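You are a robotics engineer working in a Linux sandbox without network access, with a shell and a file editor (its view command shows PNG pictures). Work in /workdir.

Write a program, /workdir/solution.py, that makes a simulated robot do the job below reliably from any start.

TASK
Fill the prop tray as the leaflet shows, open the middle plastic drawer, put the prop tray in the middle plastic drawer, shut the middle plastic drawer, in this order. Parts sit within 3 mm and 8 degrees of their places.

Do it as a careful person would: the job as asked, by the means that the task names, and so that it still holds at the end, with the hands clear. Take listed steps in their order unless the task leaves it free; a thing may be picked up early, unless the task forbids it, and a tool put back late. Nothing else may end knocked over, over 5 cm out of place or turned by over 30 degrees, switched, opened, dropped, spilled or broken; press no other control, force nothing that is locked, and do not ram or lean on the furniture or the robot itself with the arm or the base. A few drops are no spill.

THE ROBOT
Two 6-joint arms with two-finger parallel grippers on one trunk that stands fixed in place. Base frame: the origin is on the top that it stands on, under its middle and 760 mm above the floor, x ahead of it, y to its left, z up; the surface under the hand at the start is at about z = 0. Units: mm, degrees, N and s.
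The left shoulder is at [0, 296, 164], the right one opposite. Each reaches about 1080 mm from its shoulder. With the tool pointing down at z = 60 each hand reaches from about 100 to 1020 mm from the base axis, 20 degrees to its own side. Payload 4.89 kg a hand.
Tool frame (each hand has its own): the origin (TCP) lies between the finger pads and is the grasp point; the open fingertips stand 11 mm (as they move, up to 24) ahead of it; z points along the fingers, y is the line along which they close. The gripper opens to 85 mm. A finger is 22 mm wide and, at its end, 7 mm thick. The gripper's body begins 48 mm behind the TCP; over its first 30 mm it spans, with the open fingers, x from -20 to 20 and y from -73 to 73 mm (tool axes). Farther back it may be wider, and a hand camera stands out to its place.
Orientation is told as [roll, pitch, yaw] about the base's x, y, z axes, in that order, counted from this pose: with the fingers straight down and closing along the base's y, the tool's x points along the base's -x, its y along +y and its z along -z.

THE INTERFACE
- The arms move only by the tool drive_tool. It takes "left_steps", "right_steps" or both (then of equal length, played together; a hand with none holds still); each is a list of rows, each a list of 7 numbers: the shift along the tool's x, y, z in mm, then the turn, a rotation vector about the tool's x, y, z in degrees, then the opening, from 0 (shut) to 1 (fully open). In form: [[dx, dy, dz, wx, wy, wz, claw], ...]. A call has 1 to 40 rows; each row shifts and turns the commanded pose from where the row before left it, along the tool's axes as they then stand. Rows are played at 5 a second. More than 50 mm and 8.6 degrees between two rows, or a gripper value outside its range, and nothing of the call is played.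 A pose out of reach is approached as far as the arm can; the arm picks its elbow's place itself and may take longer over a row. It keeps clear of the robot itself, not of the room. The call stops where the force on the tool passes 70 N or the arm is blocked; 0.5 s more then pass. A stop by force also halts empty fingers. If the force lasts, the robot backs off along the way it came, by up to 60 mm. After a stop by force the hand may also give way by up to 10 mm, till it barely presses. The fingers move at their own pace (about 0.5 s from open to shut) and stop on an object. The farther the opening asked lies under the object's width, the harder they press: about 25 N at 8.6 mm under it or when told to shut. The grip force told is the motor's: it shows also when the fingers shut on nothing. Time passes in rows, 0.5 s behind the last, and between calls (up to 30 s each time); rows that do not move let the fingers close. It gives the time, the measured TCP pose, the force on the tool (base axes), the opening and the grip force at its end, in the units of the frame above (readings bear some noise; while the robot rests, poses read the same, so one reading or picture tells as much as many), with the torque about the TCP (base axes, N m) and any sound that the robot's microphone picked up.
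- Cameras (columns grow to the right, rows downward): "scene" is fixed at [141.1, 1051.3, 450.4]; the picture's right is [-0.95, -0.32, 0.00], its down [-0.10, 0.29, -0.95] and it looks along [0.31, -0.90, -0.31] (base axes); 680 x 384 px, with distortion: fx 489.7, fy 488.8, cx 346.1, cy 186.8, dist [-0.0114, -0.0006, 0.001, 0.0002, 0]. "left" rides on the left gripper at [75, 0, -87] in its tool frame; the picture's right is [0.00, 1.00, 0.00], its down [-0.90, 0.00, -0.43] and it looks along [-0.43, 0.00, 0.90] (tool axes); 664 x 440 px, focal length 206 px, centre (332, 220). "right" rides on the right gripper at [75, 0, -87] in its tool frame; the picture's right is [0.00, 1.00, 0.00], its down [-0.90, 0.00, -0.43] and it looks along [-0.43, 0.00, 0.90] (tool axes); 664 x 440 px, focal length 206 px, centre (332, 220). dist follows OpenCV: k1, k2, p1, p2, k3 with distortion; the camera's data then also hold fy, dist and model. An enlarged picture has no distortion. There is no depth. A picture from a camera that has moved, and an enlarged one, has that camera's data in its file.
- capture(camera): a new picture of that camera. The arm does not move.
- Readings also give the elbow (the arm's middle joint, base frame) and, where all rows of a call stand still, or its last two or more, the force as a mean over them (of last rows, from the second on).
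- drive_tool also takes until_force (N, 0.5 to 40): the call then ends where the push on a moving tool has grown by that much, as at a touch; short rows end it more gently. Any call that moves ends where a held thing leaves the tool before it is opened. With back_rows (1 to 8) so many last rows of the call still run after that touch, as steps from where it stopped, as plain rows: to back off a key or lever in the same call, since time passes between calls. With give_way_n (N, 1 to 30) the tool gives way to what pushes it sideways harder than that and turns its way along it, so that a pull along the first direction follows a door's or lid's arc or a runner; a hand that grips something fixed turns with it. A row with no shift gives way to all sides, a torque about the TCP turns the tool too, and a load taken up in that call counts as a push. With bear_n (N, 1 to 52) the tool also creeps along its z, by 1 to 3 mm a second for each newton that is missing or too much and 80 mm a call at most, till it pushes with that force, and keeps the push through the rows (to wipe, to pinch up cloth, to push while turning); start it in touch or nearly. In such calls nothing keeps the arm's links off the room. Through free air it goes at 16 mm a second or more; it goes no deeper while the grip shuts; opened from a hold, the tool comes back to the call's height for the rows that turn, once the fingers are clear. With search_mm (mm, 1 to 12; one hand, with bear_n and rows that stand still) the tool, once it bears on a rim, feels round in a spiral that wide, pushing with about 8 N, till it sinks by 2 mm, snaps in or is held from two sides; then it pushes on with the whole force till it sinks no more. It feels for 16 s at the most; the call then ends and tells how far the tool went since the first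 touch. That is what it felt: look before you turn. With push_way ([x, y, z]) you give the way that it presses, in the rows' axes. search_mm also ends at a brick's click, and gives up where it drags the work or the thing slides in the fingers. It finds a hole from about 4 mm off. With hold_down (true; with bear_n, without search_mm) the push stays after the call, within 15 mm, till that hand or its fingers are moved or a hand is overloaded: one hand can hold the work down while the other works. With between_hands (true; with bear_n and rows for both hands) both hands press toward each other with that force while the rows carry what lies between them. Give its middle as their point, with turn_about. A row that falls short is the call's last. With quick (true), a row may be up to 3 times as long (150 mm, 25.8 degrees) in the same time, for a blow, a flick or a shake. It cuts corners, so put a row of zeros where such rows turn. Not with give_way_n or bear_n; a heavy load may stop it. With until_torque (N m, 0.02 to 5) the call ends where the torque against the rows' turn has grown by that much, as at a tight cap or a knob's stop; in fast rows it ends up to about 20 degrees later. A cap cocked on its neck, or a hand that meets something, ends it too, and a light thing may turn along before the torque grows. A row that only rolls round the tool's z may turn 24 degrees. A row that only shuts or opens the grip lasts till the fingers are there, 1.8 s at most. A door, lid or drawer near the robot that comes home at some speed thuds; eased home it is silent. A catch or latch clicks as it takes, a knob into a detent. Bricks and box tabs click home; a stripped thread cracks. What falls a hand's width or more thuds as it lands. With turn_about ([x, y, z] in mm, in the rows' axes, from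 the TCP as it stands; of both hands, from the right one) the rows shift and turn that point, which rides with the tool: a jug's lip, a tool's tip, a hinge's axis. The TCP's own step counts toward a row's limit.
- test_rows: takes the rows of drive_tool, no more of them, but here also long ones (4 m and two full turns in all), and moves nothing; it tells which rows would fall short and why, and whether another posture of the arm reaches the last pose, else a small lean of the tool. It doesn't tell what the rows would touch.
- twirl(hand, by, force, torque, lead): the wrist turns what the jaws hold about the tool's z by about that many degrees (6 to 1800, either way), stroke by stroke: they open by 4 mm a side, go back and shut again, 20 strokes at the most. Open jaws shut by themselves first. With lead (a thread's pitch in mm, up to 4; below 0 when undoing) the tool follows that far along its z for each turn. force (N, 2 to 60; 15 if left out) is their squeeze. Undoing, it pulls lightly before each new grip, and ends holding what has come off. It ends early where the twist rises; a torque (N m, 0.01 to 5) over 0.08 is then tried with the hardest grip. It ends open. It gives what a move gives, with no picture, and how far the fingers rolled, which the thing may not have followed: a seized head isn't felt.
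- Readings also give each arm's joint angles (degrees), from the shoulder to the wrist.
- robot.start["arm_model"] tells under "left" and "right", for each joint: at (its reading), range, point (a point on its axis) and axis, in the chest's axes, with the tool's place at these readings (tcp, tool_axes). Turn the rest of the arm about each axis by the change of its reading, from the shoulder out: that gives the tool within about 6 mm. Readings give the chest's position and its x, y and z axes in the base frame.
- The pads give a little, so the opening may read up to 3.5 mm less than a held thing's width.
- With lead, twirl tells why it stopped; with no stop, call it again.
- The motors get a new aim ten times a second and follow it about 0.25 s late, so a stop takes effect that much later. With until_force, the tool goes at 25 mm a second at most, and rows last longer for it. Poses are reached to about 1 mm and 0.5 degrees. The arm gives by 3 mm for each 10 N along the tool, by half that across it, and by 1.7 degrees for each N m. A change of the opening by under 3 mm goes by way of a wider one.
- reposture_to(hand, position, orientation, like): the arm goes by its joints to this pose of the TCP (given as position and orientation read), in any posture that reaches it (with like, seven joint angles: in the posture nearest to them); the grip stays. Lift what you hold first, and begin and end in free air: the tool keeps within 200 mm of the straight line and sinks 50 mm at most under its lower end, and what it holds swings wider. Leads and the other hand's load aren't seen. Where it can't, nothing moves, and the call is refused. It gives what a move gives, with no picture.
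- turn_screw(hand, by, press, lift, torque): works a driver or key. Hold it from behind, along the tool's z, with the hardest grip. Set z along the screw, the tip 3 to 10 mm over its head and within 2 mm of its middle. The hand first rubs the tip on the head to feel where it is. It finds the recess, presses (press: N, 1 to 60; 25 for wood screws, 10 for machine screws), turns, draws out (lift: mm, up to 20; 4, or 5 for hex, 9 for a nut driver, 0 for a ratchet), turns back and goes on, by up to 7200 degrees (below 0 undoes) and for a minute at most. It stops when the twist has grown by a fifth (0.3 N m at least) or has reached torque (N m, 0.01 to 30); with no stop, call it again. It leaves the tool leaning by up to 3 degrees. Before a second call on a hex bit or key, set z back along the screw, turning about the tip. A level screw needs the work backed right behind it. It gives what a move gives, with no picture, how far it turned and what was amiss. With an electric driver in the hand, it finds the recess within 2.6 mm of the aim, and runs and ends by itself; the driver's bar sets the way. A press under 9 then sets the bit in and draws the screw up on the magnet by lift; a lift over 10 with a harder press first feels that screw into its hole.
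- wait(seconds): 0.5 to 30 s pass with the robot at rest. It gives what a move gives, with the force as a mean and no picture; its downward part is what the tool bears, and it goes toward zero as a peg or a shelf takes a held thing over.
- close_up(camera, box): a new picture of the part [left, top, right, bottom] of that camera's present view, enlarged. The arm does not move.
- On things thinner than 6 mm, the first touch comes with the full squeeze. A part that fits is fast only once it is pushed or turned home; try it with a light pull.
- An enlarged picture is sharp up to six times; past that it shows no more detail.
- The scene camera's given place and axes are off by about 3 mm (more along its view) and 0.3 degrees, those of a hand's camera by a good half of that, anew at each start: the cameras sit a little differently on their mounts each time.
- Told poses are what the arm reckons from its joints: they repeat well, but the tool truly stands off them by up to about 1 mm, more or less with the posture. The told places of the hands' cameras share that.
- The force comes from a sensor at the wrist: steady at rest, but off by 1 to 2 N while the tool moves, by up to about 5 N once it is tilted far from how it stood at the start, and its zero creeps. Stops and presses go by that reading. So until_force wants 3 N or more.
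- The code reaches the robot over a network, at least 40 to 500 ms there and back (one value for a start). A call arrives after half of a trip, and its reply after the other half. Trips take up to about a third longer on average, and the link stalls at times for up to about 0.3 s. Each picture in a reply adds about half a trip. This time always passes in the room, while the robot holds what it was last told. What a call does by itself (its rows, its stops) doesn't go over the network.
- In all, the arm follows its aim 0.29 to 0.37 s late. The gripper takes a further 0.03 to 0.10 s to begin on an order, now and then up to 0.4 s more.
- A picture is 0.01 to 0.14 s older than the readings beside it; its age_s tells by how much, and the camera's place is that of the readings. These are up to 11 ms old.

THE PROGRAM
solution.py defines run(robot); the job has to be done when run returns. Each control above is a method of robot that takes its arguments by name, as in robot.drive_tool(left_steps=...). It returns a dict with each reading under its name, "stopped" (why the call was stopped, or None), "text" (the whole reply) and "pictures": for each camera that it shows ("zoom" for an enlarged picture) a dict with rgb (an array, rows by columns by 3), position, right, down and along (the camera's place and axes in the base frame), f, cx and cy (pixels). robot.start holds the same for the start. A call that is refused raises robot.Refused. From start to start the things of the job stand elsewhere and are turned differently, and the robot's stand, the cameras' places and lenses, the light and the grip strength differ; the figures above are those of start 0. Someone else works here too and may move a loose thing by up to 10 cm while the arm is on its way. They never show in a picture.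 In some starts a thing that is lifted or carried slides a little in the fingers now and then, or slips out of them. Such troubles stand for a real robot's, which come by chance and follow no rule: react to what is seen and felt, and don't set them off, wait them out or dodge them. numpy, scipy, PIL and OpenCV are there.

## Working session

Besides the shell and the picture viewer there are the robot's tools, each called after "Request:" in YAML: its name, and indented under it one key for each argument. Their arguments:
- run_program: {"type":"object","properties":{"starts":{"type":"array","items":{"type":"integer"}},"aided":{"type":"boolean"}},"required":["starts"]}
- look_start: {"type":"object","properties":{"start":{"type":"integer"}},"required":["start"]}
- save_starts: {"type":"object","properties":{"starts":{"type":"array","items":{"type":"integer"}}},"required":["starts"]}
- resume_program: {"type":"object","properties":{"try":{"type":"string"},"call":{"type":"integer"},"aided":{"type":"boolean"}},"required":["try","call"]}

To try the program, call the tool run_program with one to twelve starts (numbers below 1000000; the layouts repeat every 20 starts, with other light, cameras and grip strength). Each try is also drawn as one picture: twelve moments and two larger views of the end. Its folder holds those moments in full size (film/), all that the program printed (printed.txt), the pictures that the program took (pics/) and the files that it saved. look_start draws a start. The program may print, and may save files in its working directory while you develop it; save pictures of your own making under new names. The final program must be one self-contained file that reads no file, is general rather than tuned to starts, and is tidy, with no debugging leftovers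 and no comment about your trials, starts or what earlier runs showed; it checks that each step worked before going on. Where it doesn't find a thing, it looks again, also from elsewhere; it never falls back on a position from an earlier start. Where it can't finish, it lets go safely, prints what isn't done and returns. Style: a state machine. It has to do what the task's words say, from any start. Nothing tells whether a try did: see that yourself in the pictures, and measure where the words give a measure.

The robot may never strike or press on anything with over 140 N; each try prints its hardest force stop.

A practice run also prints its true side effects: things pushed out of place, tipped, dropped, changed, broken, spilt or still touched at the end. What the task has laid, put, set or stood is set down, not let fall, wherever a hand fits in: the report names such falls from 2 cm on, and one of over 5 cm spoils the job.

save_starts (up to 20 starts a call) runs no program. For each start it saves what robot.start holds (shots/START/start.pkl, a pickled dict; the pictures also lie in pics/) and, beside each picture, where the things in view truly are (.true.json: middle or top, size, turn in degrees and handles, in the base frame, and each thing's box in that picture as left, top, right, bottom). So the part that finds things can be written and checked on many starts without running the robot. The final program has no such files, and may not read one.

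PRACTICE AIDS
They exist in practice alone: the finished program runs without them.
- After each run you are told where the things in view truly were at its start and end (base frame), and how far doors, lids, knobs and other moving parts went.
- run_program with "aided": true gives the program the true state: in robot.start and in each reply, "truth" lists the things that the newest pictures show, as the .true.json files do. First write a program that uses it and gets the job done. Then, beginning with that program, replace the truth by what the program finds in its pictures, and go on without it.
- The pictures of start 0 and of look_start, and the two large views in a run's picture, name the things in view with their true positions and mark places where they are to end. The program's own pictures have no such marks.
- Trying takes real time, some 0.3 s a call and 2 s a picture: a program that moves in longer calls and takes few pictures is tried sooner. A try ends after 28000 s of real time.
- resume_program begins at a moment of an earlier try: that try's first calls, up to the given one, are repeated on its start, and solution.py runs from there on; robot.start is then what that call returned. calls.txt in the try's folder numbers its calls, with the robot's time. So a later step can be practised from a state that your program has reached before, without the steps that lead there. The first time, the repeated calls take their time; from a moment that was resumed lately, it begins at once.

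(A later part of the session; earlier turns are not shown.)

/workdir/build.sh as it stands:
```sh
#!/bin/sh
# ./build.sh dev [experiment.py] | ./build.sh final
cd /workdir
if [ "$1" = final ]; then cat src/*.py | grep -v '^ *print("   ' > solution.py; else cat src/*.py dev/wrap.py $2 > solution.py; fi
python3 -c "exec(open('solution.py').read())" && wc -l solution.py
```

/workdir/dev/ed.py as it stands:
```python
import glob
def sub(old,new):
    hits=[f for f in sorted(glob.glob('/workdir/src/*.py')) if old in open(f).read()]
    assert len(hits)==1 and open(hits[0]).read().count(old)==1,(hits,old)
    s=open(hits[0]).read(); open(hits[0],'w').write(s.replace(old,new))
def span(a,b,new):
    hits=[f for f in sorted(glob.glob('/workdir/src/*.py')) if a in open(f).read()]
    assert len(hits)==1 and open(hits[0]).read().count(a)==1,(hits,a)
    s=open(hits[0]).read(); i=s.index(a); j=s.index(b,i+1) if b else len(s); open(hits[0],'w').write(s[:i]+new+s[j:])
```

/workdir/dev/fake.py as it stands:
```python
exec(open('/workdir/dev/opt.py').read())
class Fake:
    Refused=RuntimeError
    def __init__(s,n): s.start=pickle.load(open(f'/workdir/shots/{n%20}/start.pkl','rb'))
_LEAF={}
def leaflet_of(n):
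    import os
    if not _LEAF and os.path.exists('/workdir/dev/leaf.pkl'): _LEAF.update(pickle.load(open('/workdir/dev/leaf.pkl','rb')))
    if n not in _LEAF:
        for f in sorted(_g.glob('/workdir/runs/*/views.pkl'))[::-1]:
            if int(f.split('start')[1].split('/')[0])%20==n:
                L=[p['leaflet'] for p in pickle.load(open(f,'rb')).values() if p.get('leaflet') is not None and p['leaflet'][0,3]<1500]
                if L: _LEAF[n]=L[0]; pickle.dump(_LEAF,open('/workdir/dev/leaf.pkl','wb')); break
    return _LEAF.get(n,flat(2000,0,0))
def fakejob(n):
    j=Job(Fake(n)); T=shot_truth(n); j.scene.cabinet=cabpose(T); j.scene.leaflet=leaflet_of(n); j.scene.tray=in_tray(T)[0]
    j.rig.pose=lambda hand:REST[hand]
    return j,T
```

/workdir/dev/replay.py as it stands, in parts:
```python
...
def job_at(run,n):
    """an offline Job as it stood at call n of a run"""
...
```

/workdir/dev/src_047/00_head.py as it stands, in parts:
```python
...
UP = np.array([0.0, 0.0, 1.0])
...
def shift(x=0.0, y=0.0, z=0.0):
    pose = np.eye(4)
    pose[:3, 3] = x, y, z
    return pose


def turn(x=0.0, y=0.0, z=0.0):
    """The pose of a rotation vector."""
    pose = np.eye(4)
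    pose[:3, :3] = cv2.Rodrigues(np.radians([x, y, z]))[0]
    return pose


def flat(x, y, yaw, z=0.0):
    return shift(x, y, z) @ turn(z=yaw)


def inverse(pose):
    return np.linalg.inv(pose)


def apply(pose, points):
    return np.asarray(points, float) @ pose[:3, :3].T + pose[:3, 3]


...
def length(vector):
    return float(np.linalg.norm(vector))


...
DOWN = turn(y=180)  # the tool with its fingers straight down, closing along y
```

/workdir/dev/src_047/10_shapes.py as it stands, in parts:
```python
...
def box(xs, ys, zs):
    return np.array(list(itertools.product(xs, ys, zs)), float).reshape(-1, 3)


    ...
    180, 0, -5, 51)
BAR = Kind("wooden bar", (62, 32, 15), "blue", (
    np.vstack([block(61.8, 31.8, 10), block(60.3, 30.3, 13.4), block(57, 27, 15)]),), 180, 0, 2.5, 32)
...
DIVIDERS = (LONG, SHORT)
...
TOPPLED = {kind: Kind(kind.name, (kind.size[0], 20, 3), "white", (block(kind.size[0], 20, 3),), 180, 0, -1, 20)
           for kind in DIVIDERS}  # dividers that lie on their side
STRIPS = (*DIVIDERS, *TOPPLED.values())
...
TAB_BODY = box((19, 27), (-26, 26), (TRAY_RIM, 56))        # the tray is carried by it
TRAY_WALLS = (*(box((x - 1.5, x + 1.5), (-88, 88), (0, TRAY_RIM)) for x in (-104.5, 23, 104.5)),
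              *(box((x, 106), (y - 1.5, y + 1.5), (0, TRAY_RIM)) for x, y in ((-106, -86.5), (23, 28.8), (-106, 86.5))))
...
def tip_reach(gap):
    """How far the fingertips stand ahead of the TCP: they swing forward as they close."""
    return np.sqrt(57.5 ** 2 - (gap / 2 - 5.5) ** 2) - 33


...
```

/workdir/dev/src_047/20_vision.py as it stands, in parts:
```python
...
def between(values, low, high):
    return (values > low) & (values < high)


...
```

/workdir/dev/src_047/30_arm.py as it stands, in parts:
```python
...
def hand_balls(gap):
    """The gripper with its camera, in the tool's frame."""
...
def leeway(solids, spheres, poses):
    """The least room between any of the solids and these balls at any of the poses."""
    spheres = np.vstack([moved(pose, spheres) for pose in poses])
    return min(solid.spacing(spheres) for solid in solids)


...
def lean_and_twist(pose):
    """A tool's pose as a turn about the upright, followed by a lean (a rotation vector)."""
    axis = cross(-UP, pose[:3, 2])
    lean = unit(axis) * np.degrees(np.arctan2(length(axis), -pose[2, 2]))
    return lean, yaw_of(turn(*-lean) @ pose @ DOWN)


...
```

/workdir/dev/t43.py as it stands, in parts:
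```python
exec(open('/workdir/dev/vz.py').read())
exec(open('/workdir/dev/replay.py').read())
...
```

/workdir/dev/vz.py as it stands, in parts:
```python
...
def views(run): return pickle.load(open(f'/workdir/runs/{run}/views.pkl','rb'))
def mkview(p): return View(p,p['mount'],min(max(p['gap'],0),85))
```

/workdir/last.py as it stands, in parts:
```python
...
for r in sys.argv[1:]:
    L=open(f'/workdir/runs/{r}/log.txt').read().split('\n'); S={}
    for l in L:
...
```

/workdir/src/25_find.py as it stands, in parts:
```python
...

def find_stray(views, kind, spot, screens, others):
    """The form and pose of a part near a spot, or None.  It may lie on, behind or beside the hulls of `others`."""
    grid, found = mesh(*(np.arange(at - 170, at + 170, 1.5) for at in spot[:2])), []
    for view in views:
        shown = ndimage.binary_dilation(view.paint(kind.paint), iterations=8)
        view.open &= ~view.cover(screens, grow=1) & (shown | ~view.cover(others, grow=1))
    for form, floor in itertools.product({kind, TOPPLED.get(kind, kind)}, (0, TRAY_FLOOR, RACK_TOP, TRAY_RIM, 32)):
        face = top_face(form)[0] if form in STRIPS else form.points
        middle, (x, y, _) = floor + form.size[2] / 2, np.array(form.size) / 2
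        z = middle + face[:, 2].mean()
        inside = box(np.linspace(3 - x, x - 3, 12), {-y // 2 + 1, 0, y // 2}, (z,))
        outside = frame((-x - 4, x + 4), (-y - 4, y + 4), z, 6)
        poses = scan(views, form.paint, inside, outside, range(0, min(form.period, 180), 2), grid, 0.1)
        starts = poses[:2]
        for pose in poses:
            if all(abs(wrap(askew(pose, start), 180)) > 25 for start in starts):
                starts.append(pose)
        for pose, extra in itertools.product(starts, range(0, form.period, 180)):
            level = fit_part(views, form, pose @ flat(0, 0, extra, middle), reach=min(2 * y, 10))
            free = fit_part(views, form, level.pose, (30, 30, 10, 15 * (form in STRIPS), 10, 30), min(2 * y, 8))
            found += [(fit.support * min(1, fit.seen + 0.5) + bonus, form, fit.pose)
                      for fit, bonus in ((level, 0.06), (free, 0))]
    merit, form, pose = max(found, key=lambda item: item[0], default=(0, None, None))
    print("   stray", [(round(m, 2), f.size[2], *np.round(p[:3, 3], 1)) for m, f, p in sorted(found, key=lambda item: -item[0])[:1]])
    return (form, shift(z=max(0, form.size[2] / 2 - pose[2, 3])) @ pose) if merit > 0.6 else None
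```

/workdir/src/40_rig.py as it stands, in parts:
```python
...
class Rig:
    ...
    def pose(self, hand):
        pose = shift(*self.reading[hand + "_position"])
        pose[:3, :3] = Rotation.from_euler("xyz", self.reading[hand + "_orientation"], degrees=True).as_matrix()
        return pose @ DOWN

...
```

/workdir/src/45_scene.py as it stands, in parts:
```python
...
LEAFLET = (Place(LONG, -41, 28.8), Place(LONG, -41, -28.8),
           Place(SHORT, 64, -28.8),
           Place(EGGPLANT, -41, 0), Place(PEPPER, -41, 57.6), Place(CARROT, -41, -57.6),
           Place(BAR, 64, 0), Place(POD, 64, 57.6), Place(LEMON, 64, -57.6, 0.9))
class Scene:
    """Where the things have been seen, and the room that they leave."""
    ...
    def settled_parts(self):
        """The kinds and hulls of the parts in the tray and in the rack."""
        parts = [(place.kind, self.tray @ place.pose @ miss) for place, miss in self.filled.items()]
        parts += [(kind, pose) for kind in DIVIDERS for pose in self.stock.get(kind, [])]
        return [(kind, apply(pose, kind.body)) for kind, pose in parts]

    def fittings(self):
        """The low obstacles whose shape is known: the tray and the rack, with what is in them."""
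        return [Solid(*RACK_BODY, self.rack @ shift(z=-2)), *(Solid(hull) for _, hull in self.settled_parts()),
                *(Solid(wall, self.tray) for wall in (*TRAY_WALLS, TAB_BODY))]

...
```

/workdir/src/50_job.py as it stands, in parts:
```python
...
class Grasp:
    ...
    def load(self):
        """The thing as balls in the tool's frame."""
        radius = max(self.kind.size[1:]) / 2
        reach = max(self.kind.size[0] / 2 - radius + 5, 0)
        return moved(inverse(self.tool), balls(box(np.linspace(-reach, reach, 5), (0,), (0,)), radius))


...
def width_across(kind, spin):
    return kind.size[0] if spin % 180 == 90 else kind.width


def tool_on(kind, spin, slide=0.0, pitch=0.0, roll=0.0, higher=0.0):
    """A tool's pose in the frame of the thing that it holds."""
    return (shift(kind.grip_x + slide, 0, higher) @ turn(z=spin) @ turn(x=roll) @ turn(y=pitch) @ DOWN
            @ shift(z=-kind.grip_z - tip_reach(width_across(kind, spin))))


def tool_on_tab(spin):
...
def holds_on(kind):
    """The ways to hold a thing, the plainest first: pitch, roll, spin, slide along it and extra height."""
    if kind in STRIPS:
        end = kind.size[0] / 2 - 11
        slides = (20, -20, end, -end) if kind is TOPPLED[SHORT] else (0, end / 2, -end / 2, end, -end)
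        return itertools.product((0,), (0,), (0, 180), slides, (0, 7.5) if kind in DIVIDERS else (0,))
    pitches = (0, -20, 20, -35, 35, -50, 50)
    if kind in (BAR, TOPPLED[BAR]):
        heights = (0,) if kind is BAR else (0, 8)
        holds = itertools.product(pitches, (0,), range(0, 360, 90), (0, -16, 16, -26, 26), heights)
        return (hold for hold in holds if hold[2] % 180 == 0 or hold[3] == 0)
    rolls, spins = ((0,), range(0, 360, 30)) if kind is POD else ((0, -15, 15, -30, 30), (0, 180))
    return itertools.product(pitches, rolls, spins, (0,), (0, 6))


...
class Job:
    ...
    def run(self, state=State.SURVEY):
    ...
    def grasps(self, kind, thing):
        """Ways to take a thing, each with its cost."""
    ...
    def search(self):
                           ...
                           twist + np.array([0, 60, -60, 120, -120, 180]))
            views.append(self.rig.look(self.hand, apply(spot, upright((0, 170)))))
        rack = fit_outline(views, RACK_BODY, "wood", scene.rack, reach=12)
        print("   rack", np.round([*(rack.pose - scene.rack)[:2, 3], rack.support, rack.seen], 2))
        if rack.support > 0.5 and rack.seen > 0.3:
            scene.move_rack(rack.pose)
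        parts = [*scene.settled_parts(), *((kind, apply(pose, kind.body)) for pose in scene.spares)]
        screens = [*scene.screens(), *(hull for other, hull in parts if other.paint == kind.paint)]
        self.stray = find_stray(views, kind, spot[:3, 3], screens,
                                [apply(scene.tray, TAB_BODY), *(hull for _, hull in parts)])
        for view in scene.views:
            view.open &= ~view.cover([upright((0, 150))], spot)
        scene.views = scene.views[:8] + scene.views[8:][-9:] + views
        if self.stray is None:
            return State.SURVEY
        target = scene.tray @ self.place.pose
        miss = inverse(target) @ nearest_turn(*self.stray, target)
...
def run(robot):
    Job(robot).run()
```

View /workdir/v/a.png

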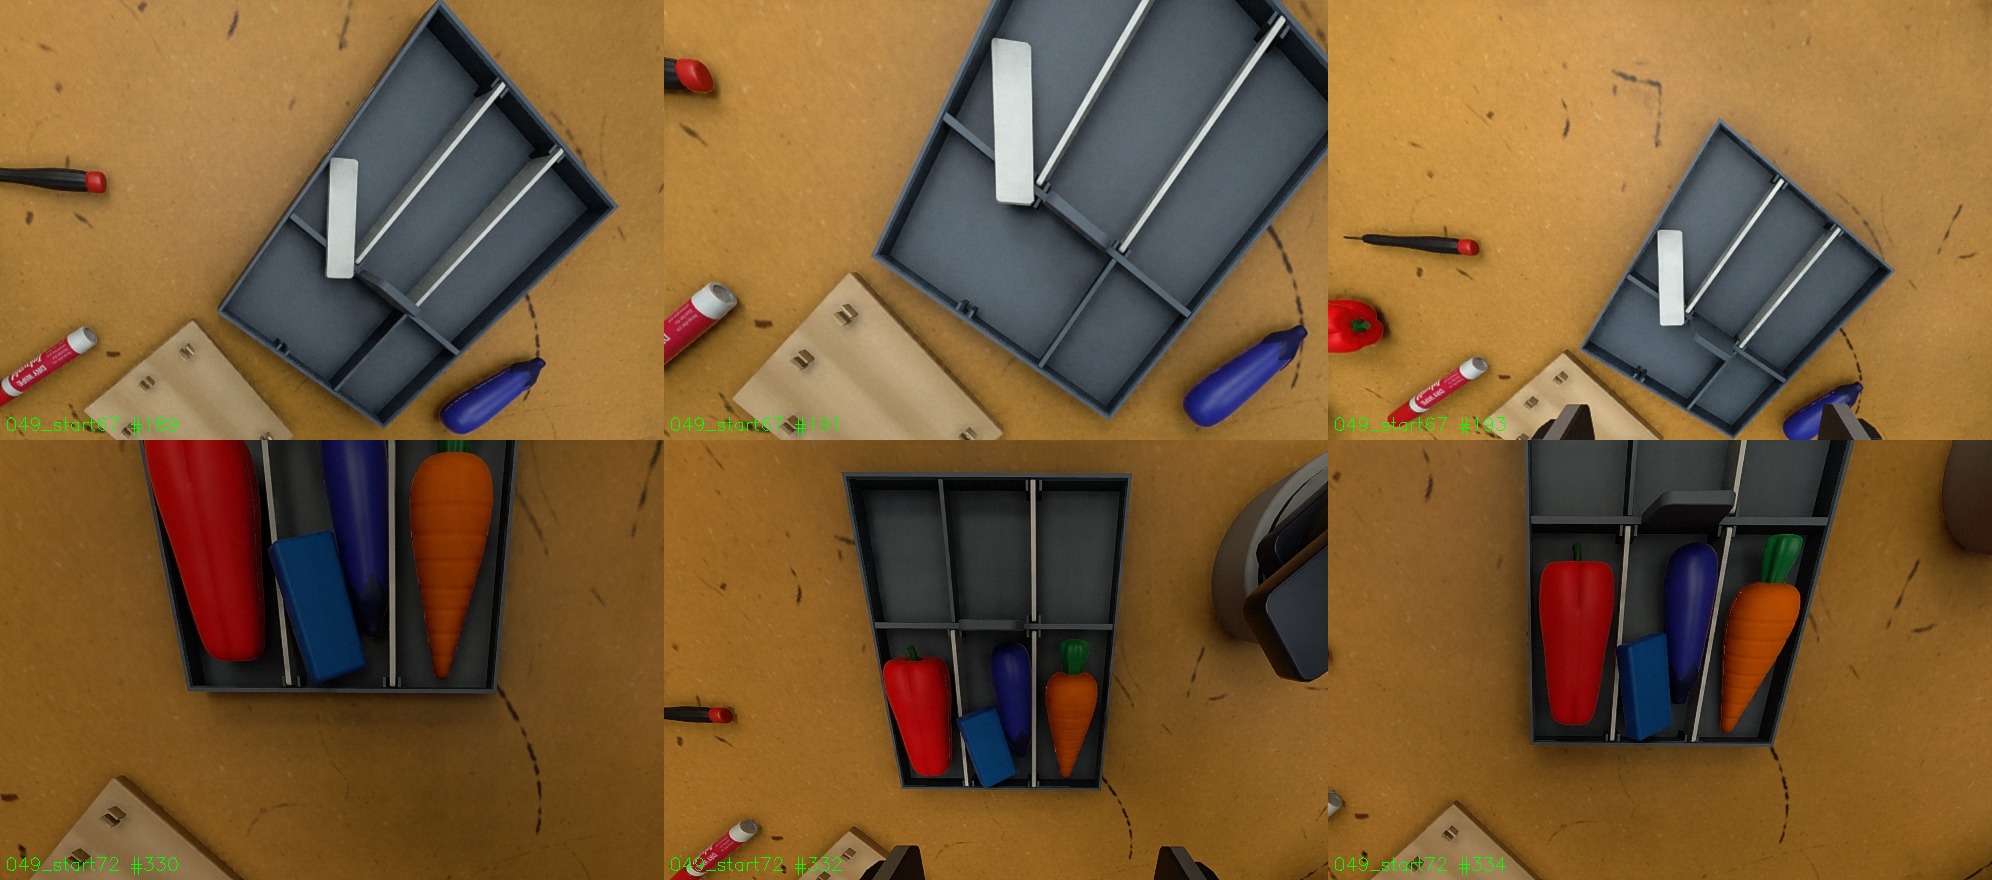

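```bash
cd /workdir && cp src/25_find.py /tmp/25_old.py && cat > /tmp/e3.py <<'E'
exec(open('/workdir/dev/ed.py').read())
sub('''def find_stray(views, kind, spot, screens, others):
    """The form and pose of a part near a spot, or None.  It may lie on, behind or beside the hulls of `others`."""
''','''def is_tray_wall(tray, pose):
    """Whether what looks like a standing divider is one of the tray's own walls."""
    ends = apply(inverse(tray) @ pose, box((-20, 20), (0,), (0,)))
    return any(between(ends, wall.min(axis=0), wall.max(axis=0)).all() for wall in TRAY_WALLS)


def find_stray(views, kind, spot, tray, screens, others):
    """The form and pose of a part near a spot, or None.  It may lie on, behind or beside the hulls of `others`."""
''')
sub('''15 * (form in STRIPS), 10, 30)''','''15 * (kind in TOPPLED), 10, 30)''')
sub('''                      for fit, bonus in ((level, 0.06), (free, 0))]''','''                      for fit, bonus in ((level, 0.06), (free, 0)) if not is_tray_wall(tray, fit.pose)]''')
sub('''find_stray(views, kind, spot[:3, 3], screens,''','''find_stray(views, kind, spot[:3, 3], scene.tray, screens,''')
E
python3 /tmp/e3.py; cat > dev/strays.py <<'E'
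exec(open('/workdir/dev/vz.py').read())
import glob,os,re,sys
from multiprocessing import Pool
def one(r):
    try: V=views(r)
    except Exception: return []
    res=[]; ns=[]
    for l in open(f'/workdir/runs/{r}/log.txt'):
        m=re.match(r'#(\d+) pic \S*search\b(?!/)',l)
        if m: ns.append(int(m[1]))
        if l.startswith('   stray') and len(ns)>=3:
            P=[V[n] for n in ns[-3:]]; p=P[-1]
            if p.get('rack') is None: continue
            kind=LEAFLET[p['place']].kind
            T={str(t):t for q in P for t in q['truth'] or [] if kind.name in t['name']}.values()
            vs=[mkview(q) for q in P]; spot=np.mean([v.pose[:3,3] for v in vs],0)
            T=sorted(T,key=lambda t:length(t['centre'][:2]-spot[:2]))
            if not T or length(T[0]['centre'][:2]-spot[:2])>170 or vs[0].tool[2,2]>-0.9: continue
            if len(sys.argv)>1 and sys.argv[1] not in kind.name: continue
            c=Scene(); c.cabinet,c.leaflet,c.tray,c.rack=p['cabinet'],p['leaflet'],p['tray'],p['rack']; c.spares=p['spares']
            c.filled={LEAFLET[i]:np.eye(4) for i in p['filled']}; c.stock={k:p['stock'].get(k.name,[]) for k in DIVIDERS}
            parts=[*c.settled_parts(),*((kind,apply(pose,kind.body)) for pose in c.spares)]
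            screens=[*c.screens(),*(h for o,h in parts if o.paint==kind.paint)]
            s=find_stray(vs,kind,spot,c.tray,screens,[apply(c.tray,TAB_BODY),*(h for _,h in parts)])
            old=[float(x) for x in re.sub(r'np.float64|[()\[\],]|stray',' ',l).split()]
            e=lambda c:min(length(np.array(t['centre'])-c) for t in T)
            t=min(T,key=lambda t:length(np.array(t['centre'])-s[1][:3,3])) if s else T[0]
            res.append(f"{r} #{ns[-1]} {kind.name} true {t['centre']} tilt {t['tilt']} old {old[:2]} {e(old[2:]) if old else -1:.1f} new "+(f"{s[0].size[2]} {e(s[1][:3,3]):.1f} tilt {np.degrees(np.arccos(min(1,s[1][2,2]))):.0f}" if s else "None"))
    return res
runs=sorted(os.path.basename(d) for d in glob.glob('/workdir/runs/04*_start*'))
with Pool(2) as P: R=sum(P.map(one,runs,1),[])
print('\n'.join(R))
E
time python3 dev/strays.py bar | grep -v '^   stray' | sed 's/wooden bar//; s/\.0,/,/g; s/_start/_/'
```

```text
042_61 #255  true [278, -67, 20.0] tilt 90 old [0.45, 15.0] 13.4 new 32 1.3 tilt 0
042_62 #275  true [134, 93, 27.0] tilt 152 old [0.82, 15.0] 5.9 new 15 4.0 tilt 26
042_67 #517  true [365, 67, 12.0] tilt 0 old [0.9, 15.0] 1.6 new 15 2.0 tilt 0
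042_67 #525  true [365, 67, 12.0] tilt 0 old [0.93, 15.0] 1.8 new 15 1.7 tilt 0
042_67 #533  true [365, 67, 12.0] tilt 0 old [0.94, 15.0] 2.0 new 15 2.0 tilt 0
042_67 #541  true [365, 67, 12.0] tilt 0 old [0.97, 15.0] 2.3 new 15 2.0 tilt 0
042_67 #549  true [365, 67, 12.0] tilt 0 old [0.93, 15.0] 1.9 new 15 1.8 tilt 0
042_67 #563  true [379, 80, 12.0] tilt 0 old [1.03, 15.0] 1.0 new 15 1.0 tilt 0
042_67 #577  true [348, 71, 12.0] tilt 0 old [0.98, 15.0] 1.6 new 15 1.0 tilt 0
042_67 #591  true [362, 84, 12.0] tilt 0 old [1.02, 15.0] 1.2 new 15 1.1 tilt 0
042_67 #730  true [412, -78, 19.0] tilt 5 old [1.01, 15.0] 1.0 new 15 1.0 tilt 0
042_70 #409  true [422, 43, 30.0] tilt 0 old [1.03, 15.0] 1.0 new 15 1.0 tilt 0
045_63 #290  true [343, -52, 20.0] tilt 90 old [0.98, 32.0] 1.8 new 32 1.8 tilt 0
045_63 #302  true [345, -52, 20.0] tilt 90 old [1.03, 32.0] 1.4 new 32 1.3 tilt 0
045_63 #338  true [389, -182, 8.0] tilt 180 old [1.02, 15.0] 0.9 new 15 0.9 tilt 0
045_64 #216  true [378, 13, 20.0] tilt 24 old [0.93, 15.0] 2.2 new 15 1.2 tilt 23
045_64 #230  true [386, 15, 8.0] tilt 0 old [1.02, 15.0] 0.9 new 15 0.9 tilt 0
045_65 #258  true [349, 21, 30.0] tilt 153 old [0.87, 15.0] 3.1 new 15 1.8 tilt 26
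045_66 #237  true [643, -147, 8.0] tilt 0 old [1, 15.0] 0.8 new 15 0.8 tilt 0
045_66 #255  true [345, 49, 21.0] tilt 18 old [0.98, 15.0] 0.7 new 15 0.5 tilt 18
045_68 #232  true [518, -168, 8.0] tilt 0 old [1, 15.0] 0.8 new 15 0.8 tilt 0
046_74 #282  true [381, -71, 16.0] tilt 90 old [0.89, 32.0] 2.3 new 32 4.2 tilt 14
046_74 #319  true [395, -174, 8.0] tilt 180 old [0.99, 15.0] 1.4 new 15 1.4 tilt 0
046_76 #282  true [368, -139, 16.0] tilt 90 old [1, 32.0] 0.8 new 32 0.9 tilt 0
046_76 #304  true [328, -190, 8.0] tilt 0 old [1, 15.0] 0.9 new 15 0.9 tilt 0
046_76 #321  true [304, 56, 31.0] tilt 176 old [1.01, 15.0] 1.7 new 15 1.7 tilt 0
046_76 #335  true [332, 53, 35.0] tilt 90 old [0.57, 32.0] 19.5 new None
047_69 #350  true [404, -59, 8.0] tilt 180 old [1.01, 15.0] 1.1 new 15 1.1 tilt 0
047_71 #385  true [487, -104, 8.0] tilt 0 old [1, 15.0] 1.7 new 15 1.7 tilt 0
047_75 #297  true [451, -50, 8.0] tilt 0 old [0.96, 15.0] 0.7 new 15 0.7 tilt 0
047_76 #243  true [365, -148, 8.0] tilt 0 old [1.01, 15.0] 0.9 new 15 1.0 tilt 0
047_77 #310  true [411, -66, 8.0] tilt 0 old [1.03, 15.0] 1.7 new 15 1.6 tilt 0
047_77 #345  true [290, -71, 12.0] tilt 0 old [1.05, 15.0] 1.2 new 15 1.2 tilt 0
048_61 #366  true [458, -159, 8.0] tilt 0 old [1.02, 15.0] 0.9 new 15 1.0 tilt 0
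048_61 #381  true [458, -159, 8.0] tilt 0 old [0.99, 15.0] 1.1 new 15 1.2 tilt 0
048_62 #293  true [194, 62, 20.0] tilt 90 old [1, 32.0] 1.6 new 32 1.6 tilt 0
048_62 #344  true [421, 217, 8.0] tilt 180 old [0.99, 15.0] 1.6 new 15 1.5 tilt 0
048_72 #415  true [575, -341, 8.0] tilt 0 old [1.01, 15.0] 0.8 new 15 0.8 tilt 0
048_72 #449  true [252, -47, 21.0] tilt 48 old [0.71, 15.0] 5.0 new 15 1.0 tilt 46
048_72 #464  true [262, -52, 21.0] tilt 46 old [0.8, 15.0] 9.5 new 15 0.8 tilt 44
048_72 #479  true [269, -58, 21.0] tilt 46 old [0.81, 15.0] 5.7 new 15 1.0 tilt 45
048_72 #494  true [277, -64, 21.0] tilt 46 old [0.76, 32.0] 8.1 new 15 1.2 tilt 45
048_72 #509  true [282, -69, 21.0] tilt 46 old [0.8, 15.0] 9.5 new 15 1.6 tilt 45
048_72 #524  true [288, -75, 21.0] tilt 46 old [0.78, 15.0] 5.7 new 15 1.7 tilt 45
048_72 #539  true [294, -81, 21.0] tilt 46 old [0.8, 15.0] 6.5 new 15 1.4 tilt 45
048_72 #554  true [299, -87, 21.0] tilt 46 old [0.79, 15.0] 9.5 new 15 1.4 tilt 44
048_72 #569  true [303, -83, 21.0] tilt 46 old [0.81, 15.0] 5.8 new 15 1.0 tilt 44
049_60 #385  true [468, -91, 8.0] tilt 0 old [0.85, 15.0] 1.1 new 15 1.2 tilt 0
049_72 #300  true [573, -347, 8.0] tilt 0 old [1.02, 15.0] 1.0 new 15 1.0 tilt 0
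049_72 #334  true [247, -50, 22.0] tilt 29 old [0.81, 15.0] 3.3 new 15 1.7 tilt 29
049_72 #349  true [255, -53, 22.0] tilt 34 old [0.88, 15.0] 2.5 new 15 1.1 tilt 31
049_72 #364  true [262, -58, 22.0] tilt 35 old [0.85, 15.0] 2.9 new 15 1.7 tilt 33
049_72 #379  true [269, -62, 21.0] tilt 47 old [0.8, 15.0] 9.6 new 15 1.3 tilt 45
049_72 #394  true [268, -62, 21.0] tilt 47 old [0.81, 15.0] 5.8 new 15 1.3 tilt 44
049_72 #409  true [276, -68, 21.0] tilt 47 old [0.76, 15.0] 4.3 new 15 1.6 tilt 46
049_72 #424  true [284, -74, 21.0] tilt 47 old [0.8, 15.0] 9.5 new 15 0.8 tilt 43
049_72 #439  true [287, -71, 21.0] tilt 46 old [0.8, 15.0] 6.3 new 15 0.6 tilt 44
real	5m1.667s
user	9m20.900s
sys	0m2.246s
```

```bash
cd /workdir && cat > /tmp/t4.py <<'E'
exec(open('/workdir/dev/replay.py').read())
import os
C=pickle.load(open('/tmp/st.pkl','rb')) if os.path.exists('/tmp/st.pkl') else {}
for r,n,spot in (('049_start72',334,(247,-50)),('049_start72',379,(269,-62)),('048_start72',449,(252,-47)),('042_start62',275,(134,93)),('045_start65',258,(349,21)),('045_start64',216,(378,13)),('049_start67',193,(340,0))):
    j,V=job_at(r,n); c=j.scene; kind=j.place.kind
    vs=[mkview(V[k]) for k in sorted(k for k in V if k<=n)[-3:]]
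    parts=c.settled_parts(); screens=[*c.screens(),*(h for o,h in parts if o.paint==kind.paint)]
    if (r,n) not in C: C[r,n]=(lambda s:(s[0] is kind,s[1]))(find_stray(vs,kind,np.array(spot),c.tray,screens,[apply(c.tray,TAB_BODY),*(h for _,h in parts)]))
    s=(kind if C[r,n][0] else TOPPLED[kind],C[r,n][1])
    c.views+=vs
    print(r,n,s[0].size,six(inverse(c.tray)@s[1]),[p.kind.name[:3] for p in c.filled])
    G=sorted(j.grasps(*s),key=lambda g:g[0])
    for cost,g in G[:2]: print('   ',round(cost),g.width,g.gap,(inverse(c.tray)@g.thing@g.tool@shift(z=tip_reach(g.width)))[:3,3],lean_and_twist(inverse(c.tray)@g.thing@g.tool))
    if not G:
        fit=c.fittings(); best=[]
        for (pitch, roll, spin, slide, higher) in holds_on(s[0]):
          for back in (0,4,8):
            pose=s[1]@tool_on(s[0],spin,slide,pitch,roll,higher)@shift(z=-back); w=width_across(s[0],spin)
            best.append((round(leeway(fit,np.vstack([hand_balls(w+6),hand_balls(w)]),[pose,pose@shift(z=-10)]),1),pitch,spin,slide,higher,back))
        print('   none',[tuple(map(float,b)) for b in sorted(best)[::-1][:8]])
pickle.dump(C,open('/tmp/st.pkl','wb'))
E
python3 /tmp/t4.py 2>&1 | grep -v stray
```

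```text
049_start72 334 (62, 32, 15) [ -67.43    9.21   22.54    4.58   41.68 -159.36] ['lon', 'lon', 'sho', 'egg', 'pep', 'car']
   none [(5.9, 35.0, 270.0, 0.0, 0.0, 8.0), (5.9, -35.0, 90.0, 0.0, 0.0, 8.0), (4.3, 20.0, 270.0, 0.0, 0.0, 8.0), (4.3, -20.0, 90.0, 0.0, 0.0, 8.0), (3.3, 50.0, 270.0, 0.0, 0.0, 8.0), (3.3, -50.0, 90.0, 0.0, 0.0, 8.0), (2.0, 35.0, 270.0, 0.0, 0.0, 4.0), (2.0, -35.0, 90.0, 0.0, 0.0, 4.0)]
049_start72 379 (62, 32, 15) [ -70.79   12.38   21.72   -3.04   66.04 -162.26] ['lon', 'lon', 'sho', 'egg', 'pep', 'car']
   none [(2.6, 50.0, 270.0, 0.0, 0.0, 8.0), (2.6, -50.0, 90.0, 0.0, 0.0, 8.0), (-0.7, 35.0, 270.0, 0.0, 0.0, 8.0), (-0.7, -35.0, 90.0, 0.0, 0.0, 8.0), (-0.9, 50.0, 270.0, 0.0, 0.0, 4.0), (-0.9, -50.0, 90.0, 0.0, 0.0, 4.0), (-3.5, 50.0, 0.0, 26.0, 0.0, 8.0), (-3.5, -50.0, 180.0, 26.0, 0.0, 8.0)]
048_start72 449 (62, 32, 15) [ -68.4    10.58   21.59   -4.64   68.87 -157.49] ['lon', 'lon', 'sho', 'egg', 'pep', 'car']
   none [(1.9, 50.0, 270.0, 0.0, 0.0, 8.0), (1.9, -50.0, 90.0, 0.0, 0.0, 8.0), (-1.6, 50.0, 270.0, 0.0, 0.0, 4.0), (-1.6, 35.0, 270.0, 0.0, 0.0, 8.0), (-1.6, -35.0, 90.0, 0.0, 0.0, 8.0), (-1.6, -50.0, 90.0, 0.0, 0.0, 4.0), (-4.7, 35.0, 270.0, 0.0, 0.0, 4.0), (-4.7, -35.0, 90.0, 0.0, 0.0, 4.0)]
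042_start62 275 (62, 32, 15) [-85.57 -41.77  23.16  17.45 -25.27 110.3 ] ['lon', 'lon', 'sho', 'egg', 'pep', 'car']
    144 32 52 [-91.99 -28.83  32.15] (array([ 7.45, -7.15,  0.  ]), -69.13301453550456)
    144 32 52 [-91.99 -28.83  32.15] (array([ 7.45, -7.15,  0.  ]), 110.86698546449546)
045_start65 258 (62, 32, 15) [-72.99  35.46  29.04  -4.03  36.69 160.42] ['lon', 'lon', 'sho', 'egg', 'pep', 'car']
    137 62 82 [-73.35  35.1   31.49] (array([ 8.21, -8.34,  0.  ]), 76.09685265131765)
    137 62 82 [-73.35  35.1   31.49] (array([ 8.21, -8.34,  0.  ]), -103.90314734868235)
045_start64 216 (62, 32, 15) [129.03 -57.55  18.92  10.54  21.73  52.72] ['lon', 'lon', 'sho', 'egg', 'pep', 'car']
    3 32 52 [130.02 -57.54  21.21] (array([-0.35, 23.29,  0.  ]), 53.48049529001273)
    3 32 52 [130.02 -57.54  21.21] (array([-0.35, 23.29,  0.  ]), -126.51950470998727)
049_start67 193 (77, 3, 20) [-68.75 -91.26  11.33 -26.5    0.44   0.08] ['lon', 'lon']
   none [(1.1, 0.0, 180.0, 27.5, 7.5, 8.0), (1.1, 0.0, 180.0, 13.75, 7.5, 8.0), (1.1, 0.0, 180.0, 0.0, 7.5, 8.0), (1.1, 0.0, 180.0, -13.75, 7.5, 8.0), (1.1, 0.0, 0.0, 27.5, 7.5, 8.0), (1.1, 0.0, 0.0, 13.75, 7.5, 8.0), (1.1, 0.0, 0.0, 0.0, 7.5, 8.0), (1.1, 0.0, 0.0, -13.75, 7.5, 8.0)]
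```

```bash
cd /workdir && cat > /tmp/e4.py <<'E'
exec(open('/workdir/dev/ed.py').read())
sub('''    ends = apply(inverse(tray) @ pose, box((-20, 20), (0,), (0,)))
    return any(between(ends, wall.min(axis=0), wall.max(axis=0)).all() for wall in TRAY_WALLS)
''','''    top = apply(inverse(tray) @ pose, box((-20, 20), (0,), (10,)))
    return any(between(top, wall.min(axis=0), wall.max(axis=0) + 5 * UP).all() for wall in TRAY_WALLS)
''')
sub('''                      for fit, bonus in ((level, 0.06), (free, 0)) if not is_tray_wall(tray, fit.pose)]''','''                      for fit, bonus in ((level, 0.06), (free, 0))
                      if not (form in DIVIDERS and is_tray_wall(tray, fit.pose))]''')
sub('''def tool_on(kind, spin, slide=0.0, pitch=0.0, roll=0.0, higher=0.0):
    """A tool's pose in the frame of the thing that it holds."""
    return (shift(kind.grip_x + slide, 0, higher) @ turn(z=spin) @ turn(x=roll) @ turn(y=pitch) @ DOWN
            @ shift(z=-kind.grip_z - tip_reach(width_across(kind, spin))))
''','''def tool_on(kind, spin, slide=0.0, pitch=0.0, roll=0.0, higher=0.0):
    """A tool's pose in the frame of the thing that it holds.  Held higher, the bar is taken by a corner."""
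    up, back = (0, higher) if kind is BAR else (higher, 0)
    return (shift(kind.grip_x + slide, 0, up) @ turn(z=spin) @ turn(x=roll) @ turn(y=pitch) @ DOWN
            @ shift(z=-back - kind.grip_z - tip_reach(width_across(kind, spin))))
''')
sub('''        heights = (0,) if kind is BAR else (0, 8)
        holds = itertools.product(pitches, (0,), range(0, 360, 90), (0, -16, 16, -26, 26), heights)
        return (hold for hold in holds if hold[2] % 180 == 0 or hold[3] == 0)
''','''        holds = itertools.product(pitches, range(0, 360, 90), (0, -16, 16, -26, 26), (0, 8))
        return ((pitch, 0, spin, slide, higher) for pitch, spin, slide, higher in holds
                if not (spin % 180 and slide) and (kind is not BAR or not higher or (spin % 180 and abs(pitch) > 30)))
''')
E
python3 /tmp/e4.py; python3 - <<'E'
import pickle
C=pickle.load(open('/tmp/st.pkl','rb')); del C['049_start67',193]; pickle.dump(C,open('/tmp/st.pkl','wb'))
E
python3 /tmp/t4.py 2>&1 | grep -v stray; grep -n "TEST DROP wood" -A3 runs/049_start72/log.txt | cut -c1-100; grep -n "TEST DROP wood" -A3 runs/048_start72/log.txt | cut -c1-100; ls dev; cat dev/e19.py 2>/dev/null | head -30
```

```text
049_start72 334 (62, 32, 15) [ -67.43    9.21   22.54    4.58   41.68 -159.36] ['lon', 'lon', 'sho', 'egg', 'pep', 'car']
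    178 62 82 [-68.93  10.07  32.9 ] (array([-4.7 , -8.19,  0.  ]), -76.39941895421971)
    178 62 82 [-68.93  10.07  32.9 ] (array([-4.7 , -8.19,  0.  ]), 103.60058104578029)
049_start72 379 (62, 32, 15) [ -70.79   12.38   21.72   -3.04   66.04 -162.26] ['lon', 'lon', 'sho', 'egg', 'pep', 'car']
    199 62 82 [-70.88  13.42  32.17] (array([-5.69, -0.48,  0.  ]), -84.81637151915909)
    199 62 82 [-70.88  13.42  32.17] (array([-5.69, -0.48,  0.  ]), 95.18362848084091)
048_start72 449 (62, 32, 15) [ -68.4    10.58   21.59   -4.64   68.87 -157.49] ['lon', 'lon', 'sho', 'egg', 'pep', 'car']
    209 62 82 [-68.55  11.08  32.07] (array([-2.7 , -0.81,  0.  ]), -81.40044275720078)
    209 62 82 [-68.55  11.08  32.07] (array([-2.7 , -0.81,  0.  ]), 98.59955724279922)
042_start62 275 (62, 32, 15) [-85.57 -41.77  23.16  17.45 -25.27 110.3 ] ['lon', 'lon', 'sho', 'egg', 'pep', 'car']
    144 32 52 [-91.99 -28.83  32.15] (array([ 7.45, -7.15,  0.  ]), -69.13301453550456)
    144 32 52 [-91.99 -28.83  32.15] (array([ 7.45, -7.15,  0.  ]), 110.86698546449546)
045_start65 258 (62, 32, 15) [-72.99  35.46  29.04  -4.03  36.69 160.42] ['lon', 'lon', 'sho', 'egg', 'pep', 'car']
    137 62 82 [-73.35  35.1   31.49] (array([ 8.21, -8.34,  0.  ]), 76.09685265131765)
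    137 62 82 [-73.35  35.1   31.49] (array([ 8.21, -8.34,  0.  ]), -103.90314734868235)
045_start64 216 (62, 32, 15) [129.03 -57.55  18.92  10.54  21.73  52.72] ['lon', 'lon', 'sho', 'egg', 'pep', 'car']
    3 32 52 [130.02 -57.54  21.21] (array([-0.35, 23.29,  0.  ]), 53.48049529001273)
    3 32 52 [130.02 -57.54  21.21] (array([-0.35, 23.29,  0.  ]), -126.51950470998727)
049_start67 193 (77, 20, 3) [  5.37 -54.61  17.68  -1.41 -18.08  34.78] ['lon', 'lon']
   none [(0.6, 0.0, 180.0, 20.0, 0.0, 8.0), (0.6, 0.0, 0.0, 20.0, 0.0, 8.0), (-0.4, 0.0, 180.0, 20.0, 0.0, 4.0), (-0.4, 0.0, 0.0, 20.0, 0.0, 4.0), (-1.4, 0.0, 180.0, 20.0, 0.0, 0.0), (-1.4, 0.0, 0.0, 20.0, 0.0, 0.0), (-2.9, 0.0, 180.0, -20.0, 0.0, 4.0), (-2.9, 0.0, 0.0, -20.0, 0.0, 4.0)]
758:PLACE: TEST DROP wooden bar at row 12 of 15
759-   state RECOVER
760-#324 671.4 experiment/recover/grip/spoiled r n2  [225.0, -60.1, 159.2] [0.1, -0.2, 47.9] F [0.7,
761-     off [ 0.  0.  0.  0. -0. -0.]
1005:PLACE: TEST DROP wooden bar at row 12 of 15
1006-   state RECOVER
1007-#439 846.8 experiment/recover/grip/spoiled r n2  [228.7, -58.5, 159.7] [0.1, 0.1, 48.2] F [0.4,
1008-     off [ 0.  0.  0. -0. -0.  0.]
base0.py
dl.py
e1.py
e10.py
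e11.py
e12.py
e13.py
e14.py
e15.py
e16.py
e17.py
e18.py
e19.py
e2.py
e20.py
e21.py
e3.py
e4.py
e5.py
ed.py
fake.py
final_041.py
kin0.py
leaf.pkl
leaf.py
opt.py
p1.py
p2.py
p3.py
p4.py
p5.py
p6.py
p7.py
replay.py
src_017
src_018
src_023
src_027
src_035
src_040
src_044
src_047
src_v1
strays.py
t1.py
t10.py
t11.py
t12.py
t13.py
t14.py
t15.py
t16.py
t17.py
t18.py
t2.py
t20.py
t21.py
t22.py
t23.py
t24.py
t25.py
t26.py
t27.py
t28.py
t29.py
t3.py
t30.py
t31.py
t32.py
t33.py
t4.py
t40.py
t41.py
t42.py
t43.py
t44.py
t45.py
t46.py
t5.py
t6.py
t60.py
t61.py
t62.py
t63.py
t64.py
t7.py
t8.py
t9.py
toyobs.pkl
vz.py
wrap.py
def tray_state(job):
    T = job.rig.robot.capture(camera=job.hand)['truth']
    tr = [t for t in T if t['name'] == 'prop tray'][0]; tray = flat(*tr['centre'][:2], tr['yaw'], tr['centre'][2] - 28)
    o = []
    for t in [t for t in T if 'centre' in t]:
        p = apply(inverse(tray), t['centre'])
        if t is not tr and abs(p[:2]).max() < 140 and 'tilt' in t and 'holder' not in t['name']: o.append(f"{t['name'].split()[-1][:3]}({p[0]:.0f},{p[1]:.0f},{p[2]:.0f};{wrap(t['yaw'] - tr['yaw'], 180):.0f},t{t['tilt']})")
    print(*o)
def experiment(job):
    """resumed with the tab gripped: drop, regrip, drop higher"""
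    rig = job.rig; h = 'right'; rig.opening[h] = 0; base = rig.pose(h)
    for height in (15, 25, 35, 50, 70, 90):
        rig.glide(h, [shift(z=height) @ base], 5)
        rig.grip(h, 9.2)
        rig.grip(h, 30)
        rig.move(h, shift(z=120) @ base)
        print(height, end=' '); tray_state(job)
        if rig.move(h, base, 5, until_force=5): break
        rig.grip(h, 0)
```

```bash
cd /workdir && cat > dev/e22.py <<'E'
def experiment(job):
    job.place = LEAFLET[6]; job.lost[job.place] = job.rig.pose('right')[:3, 3]
    job.scene.tray = flat(192, -92, -132); job.scene.filled = {p: np.eye(4) for p in LEAFLET[:6]}
    job.run()
E
./build.sh dev dev/e22.py
```

```text
2121 solution.py
```

Request:
resume_program:
  try: "049_start72"
  call: 323
  aided: true

```text
start 72: the program ran to its end; ended at 1870 s after 676 calls; force stops 0; side effects: prop tray was let fall 4 cm into its place; picture: runs/050_start72/film.png
truly, at the start (base frame, mm): prop tray middle [203.0, -91.0, 28.0], turned -132.0 degrees; long divider middle [435.0, -10.0, 22.0], turned -91.0 degrees; long divider middle [480.0, -11.0, 22.0], turned -91.0 degrees; short divider middle [525.0, -11.0, 22.0], turned -91.0 degrees; toy carrot middle [296.0, -373.0, 20.0], turned -12.0 degrees; toy eggplant middle [214.0, -474.0, 16.0], turned 57.0 degrees; toy pepper middle [537.0, -382.0, 22.0], turned -110.0 degrees; toy lemon middle [472.0, -570.0, 25.0], turned 34.0 degrees; flat wooden bar middle [649.0, -392.0, 8.0], turned 5.0 degrees; coffee pod middle [342.0, -480.0, 22.0], turned -53.0 degrees; toy carrot middle [217.0, 200.0, 20.0], turned -159.0 degrees; toy eggplant middle [425.0, 295.0, 16.0], turned -176.0 degrees; toy lemon middle [295.0, 299.0, 25.0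], turned 64.0 degrees; coffee pod middle [418.0, 129.0, 22.0], turned 89.0 degrees; middle plastic drawer middle [741.0, -487.0, 136.0], slid to 0.0 (shut 0.0, open 210.0); middle plastic drawer inside top [704.0, -457.0, 122.0], turned -128.0 degrees
truly, at the end (base frame, mm): prop tray middle [178.0, -110.0, 28.0], turned -133.0 degrees; long divider middle [185.0, -61.0, 14.0], turned -133.0 degrees; long divider middle [227.0, -99.0, 14.0], turned -133.0 degrees; short divider middle [109.0, -132.0, 14.0], turned -145.0 degrees; toy carrot middle [296.0, -373.0, 20.0], turned -12.0 degrees; toy eggplant middle [214.0, -474.0, 16.0], turned 57.0 degrees; toy pepper middle [254.0, -113.0, 26.0], turned -128.0 degrees; toy lemon middle [472.0, -570.0, 25.0], turned 34.0 degrees; flat wooden bar middle [123.0, -147.0, 12.0], turned -148.0 degrees; coffee pod middle [342.0, -480.0, 22.0], turned -53.0 degrees; toy carrot middle [165.0, -27.0, 28.0], turned -115.0 degrees; toy eggplant middle [208.0, -72.0, 20.0], turned -137.0 degrees; toy lemon middle [103.0, -106.0, 33.0], turned 10.0 degrees; coffee pod middle [170.0, -221.0, 32.0], turned 75.0 degrees; middle plastic drawer middle [583.0, -359.0, 136.0], slid to 204.9 (shut 0.0, open 210.0); middle plastic drawer inside top [546.0, -329.0, 123.0], turned -129.0 degrees
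truly, parts that move: middle plastic drawer slides from 0 (shut) to 210 (open) mm: 0 at the start, 0 to 204.9 on the way, 204.9 at the end
STOW: stopped in row 17 (right hand): the held thing left the tool
STOW: stopped in row 20 (right hand): the held thing left the tool
SURVEY: the rack, the tray or the cabinet is not to be seen
SURVEY: the rack, the tray or the cabinet is not to be seen
SURVEY: the rack, the tray or the cabinet is not to be seen
SURVEY: the rack, the tray or the cabinet is not to be seen
SURVEY: the rack, the tray or the cabinet is not to be seen
SURVEY: the rack, the tray or the cabinet is not to be seen
SURVEY: the rack, the tray or the cabinet is not to be seen
SURVEY: the rack, the tray or the cabinet is not to be seen
SURVEY: the rack, the tray or the cabinet is not to be seen
SURVEY: the rack, the tray or the cabinet is not to be seen
SURVEY: the rack, the tray or the cabinet is not to be seen
SURVEY: the rack, the tray or the cabinet is not to be seen
SURVEY: the rack, the tray or the cabinet is not to be seen
SURVEY: the rack, the tray or the cabinet is not to be seen
SURVEY: the rack, the tray or the cabinet is not to be seen
SURVEY: the rack, the tray or the cabinet is not to be seen
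SURVEY: the rack, the tray or the cabinet is not to be seen
SURVEY: the rack, the tray or the cabinet is not to be seen
SURVEY: the rack, the tray or the cabinet is not to be seen
SURVEY: the rack, the tray or the cabinet is not to be seen
SURVEY: the rack, the tray or the cabinet is not to be seen
Not done: the tray is not in the drawer; the drawer is not shut
```

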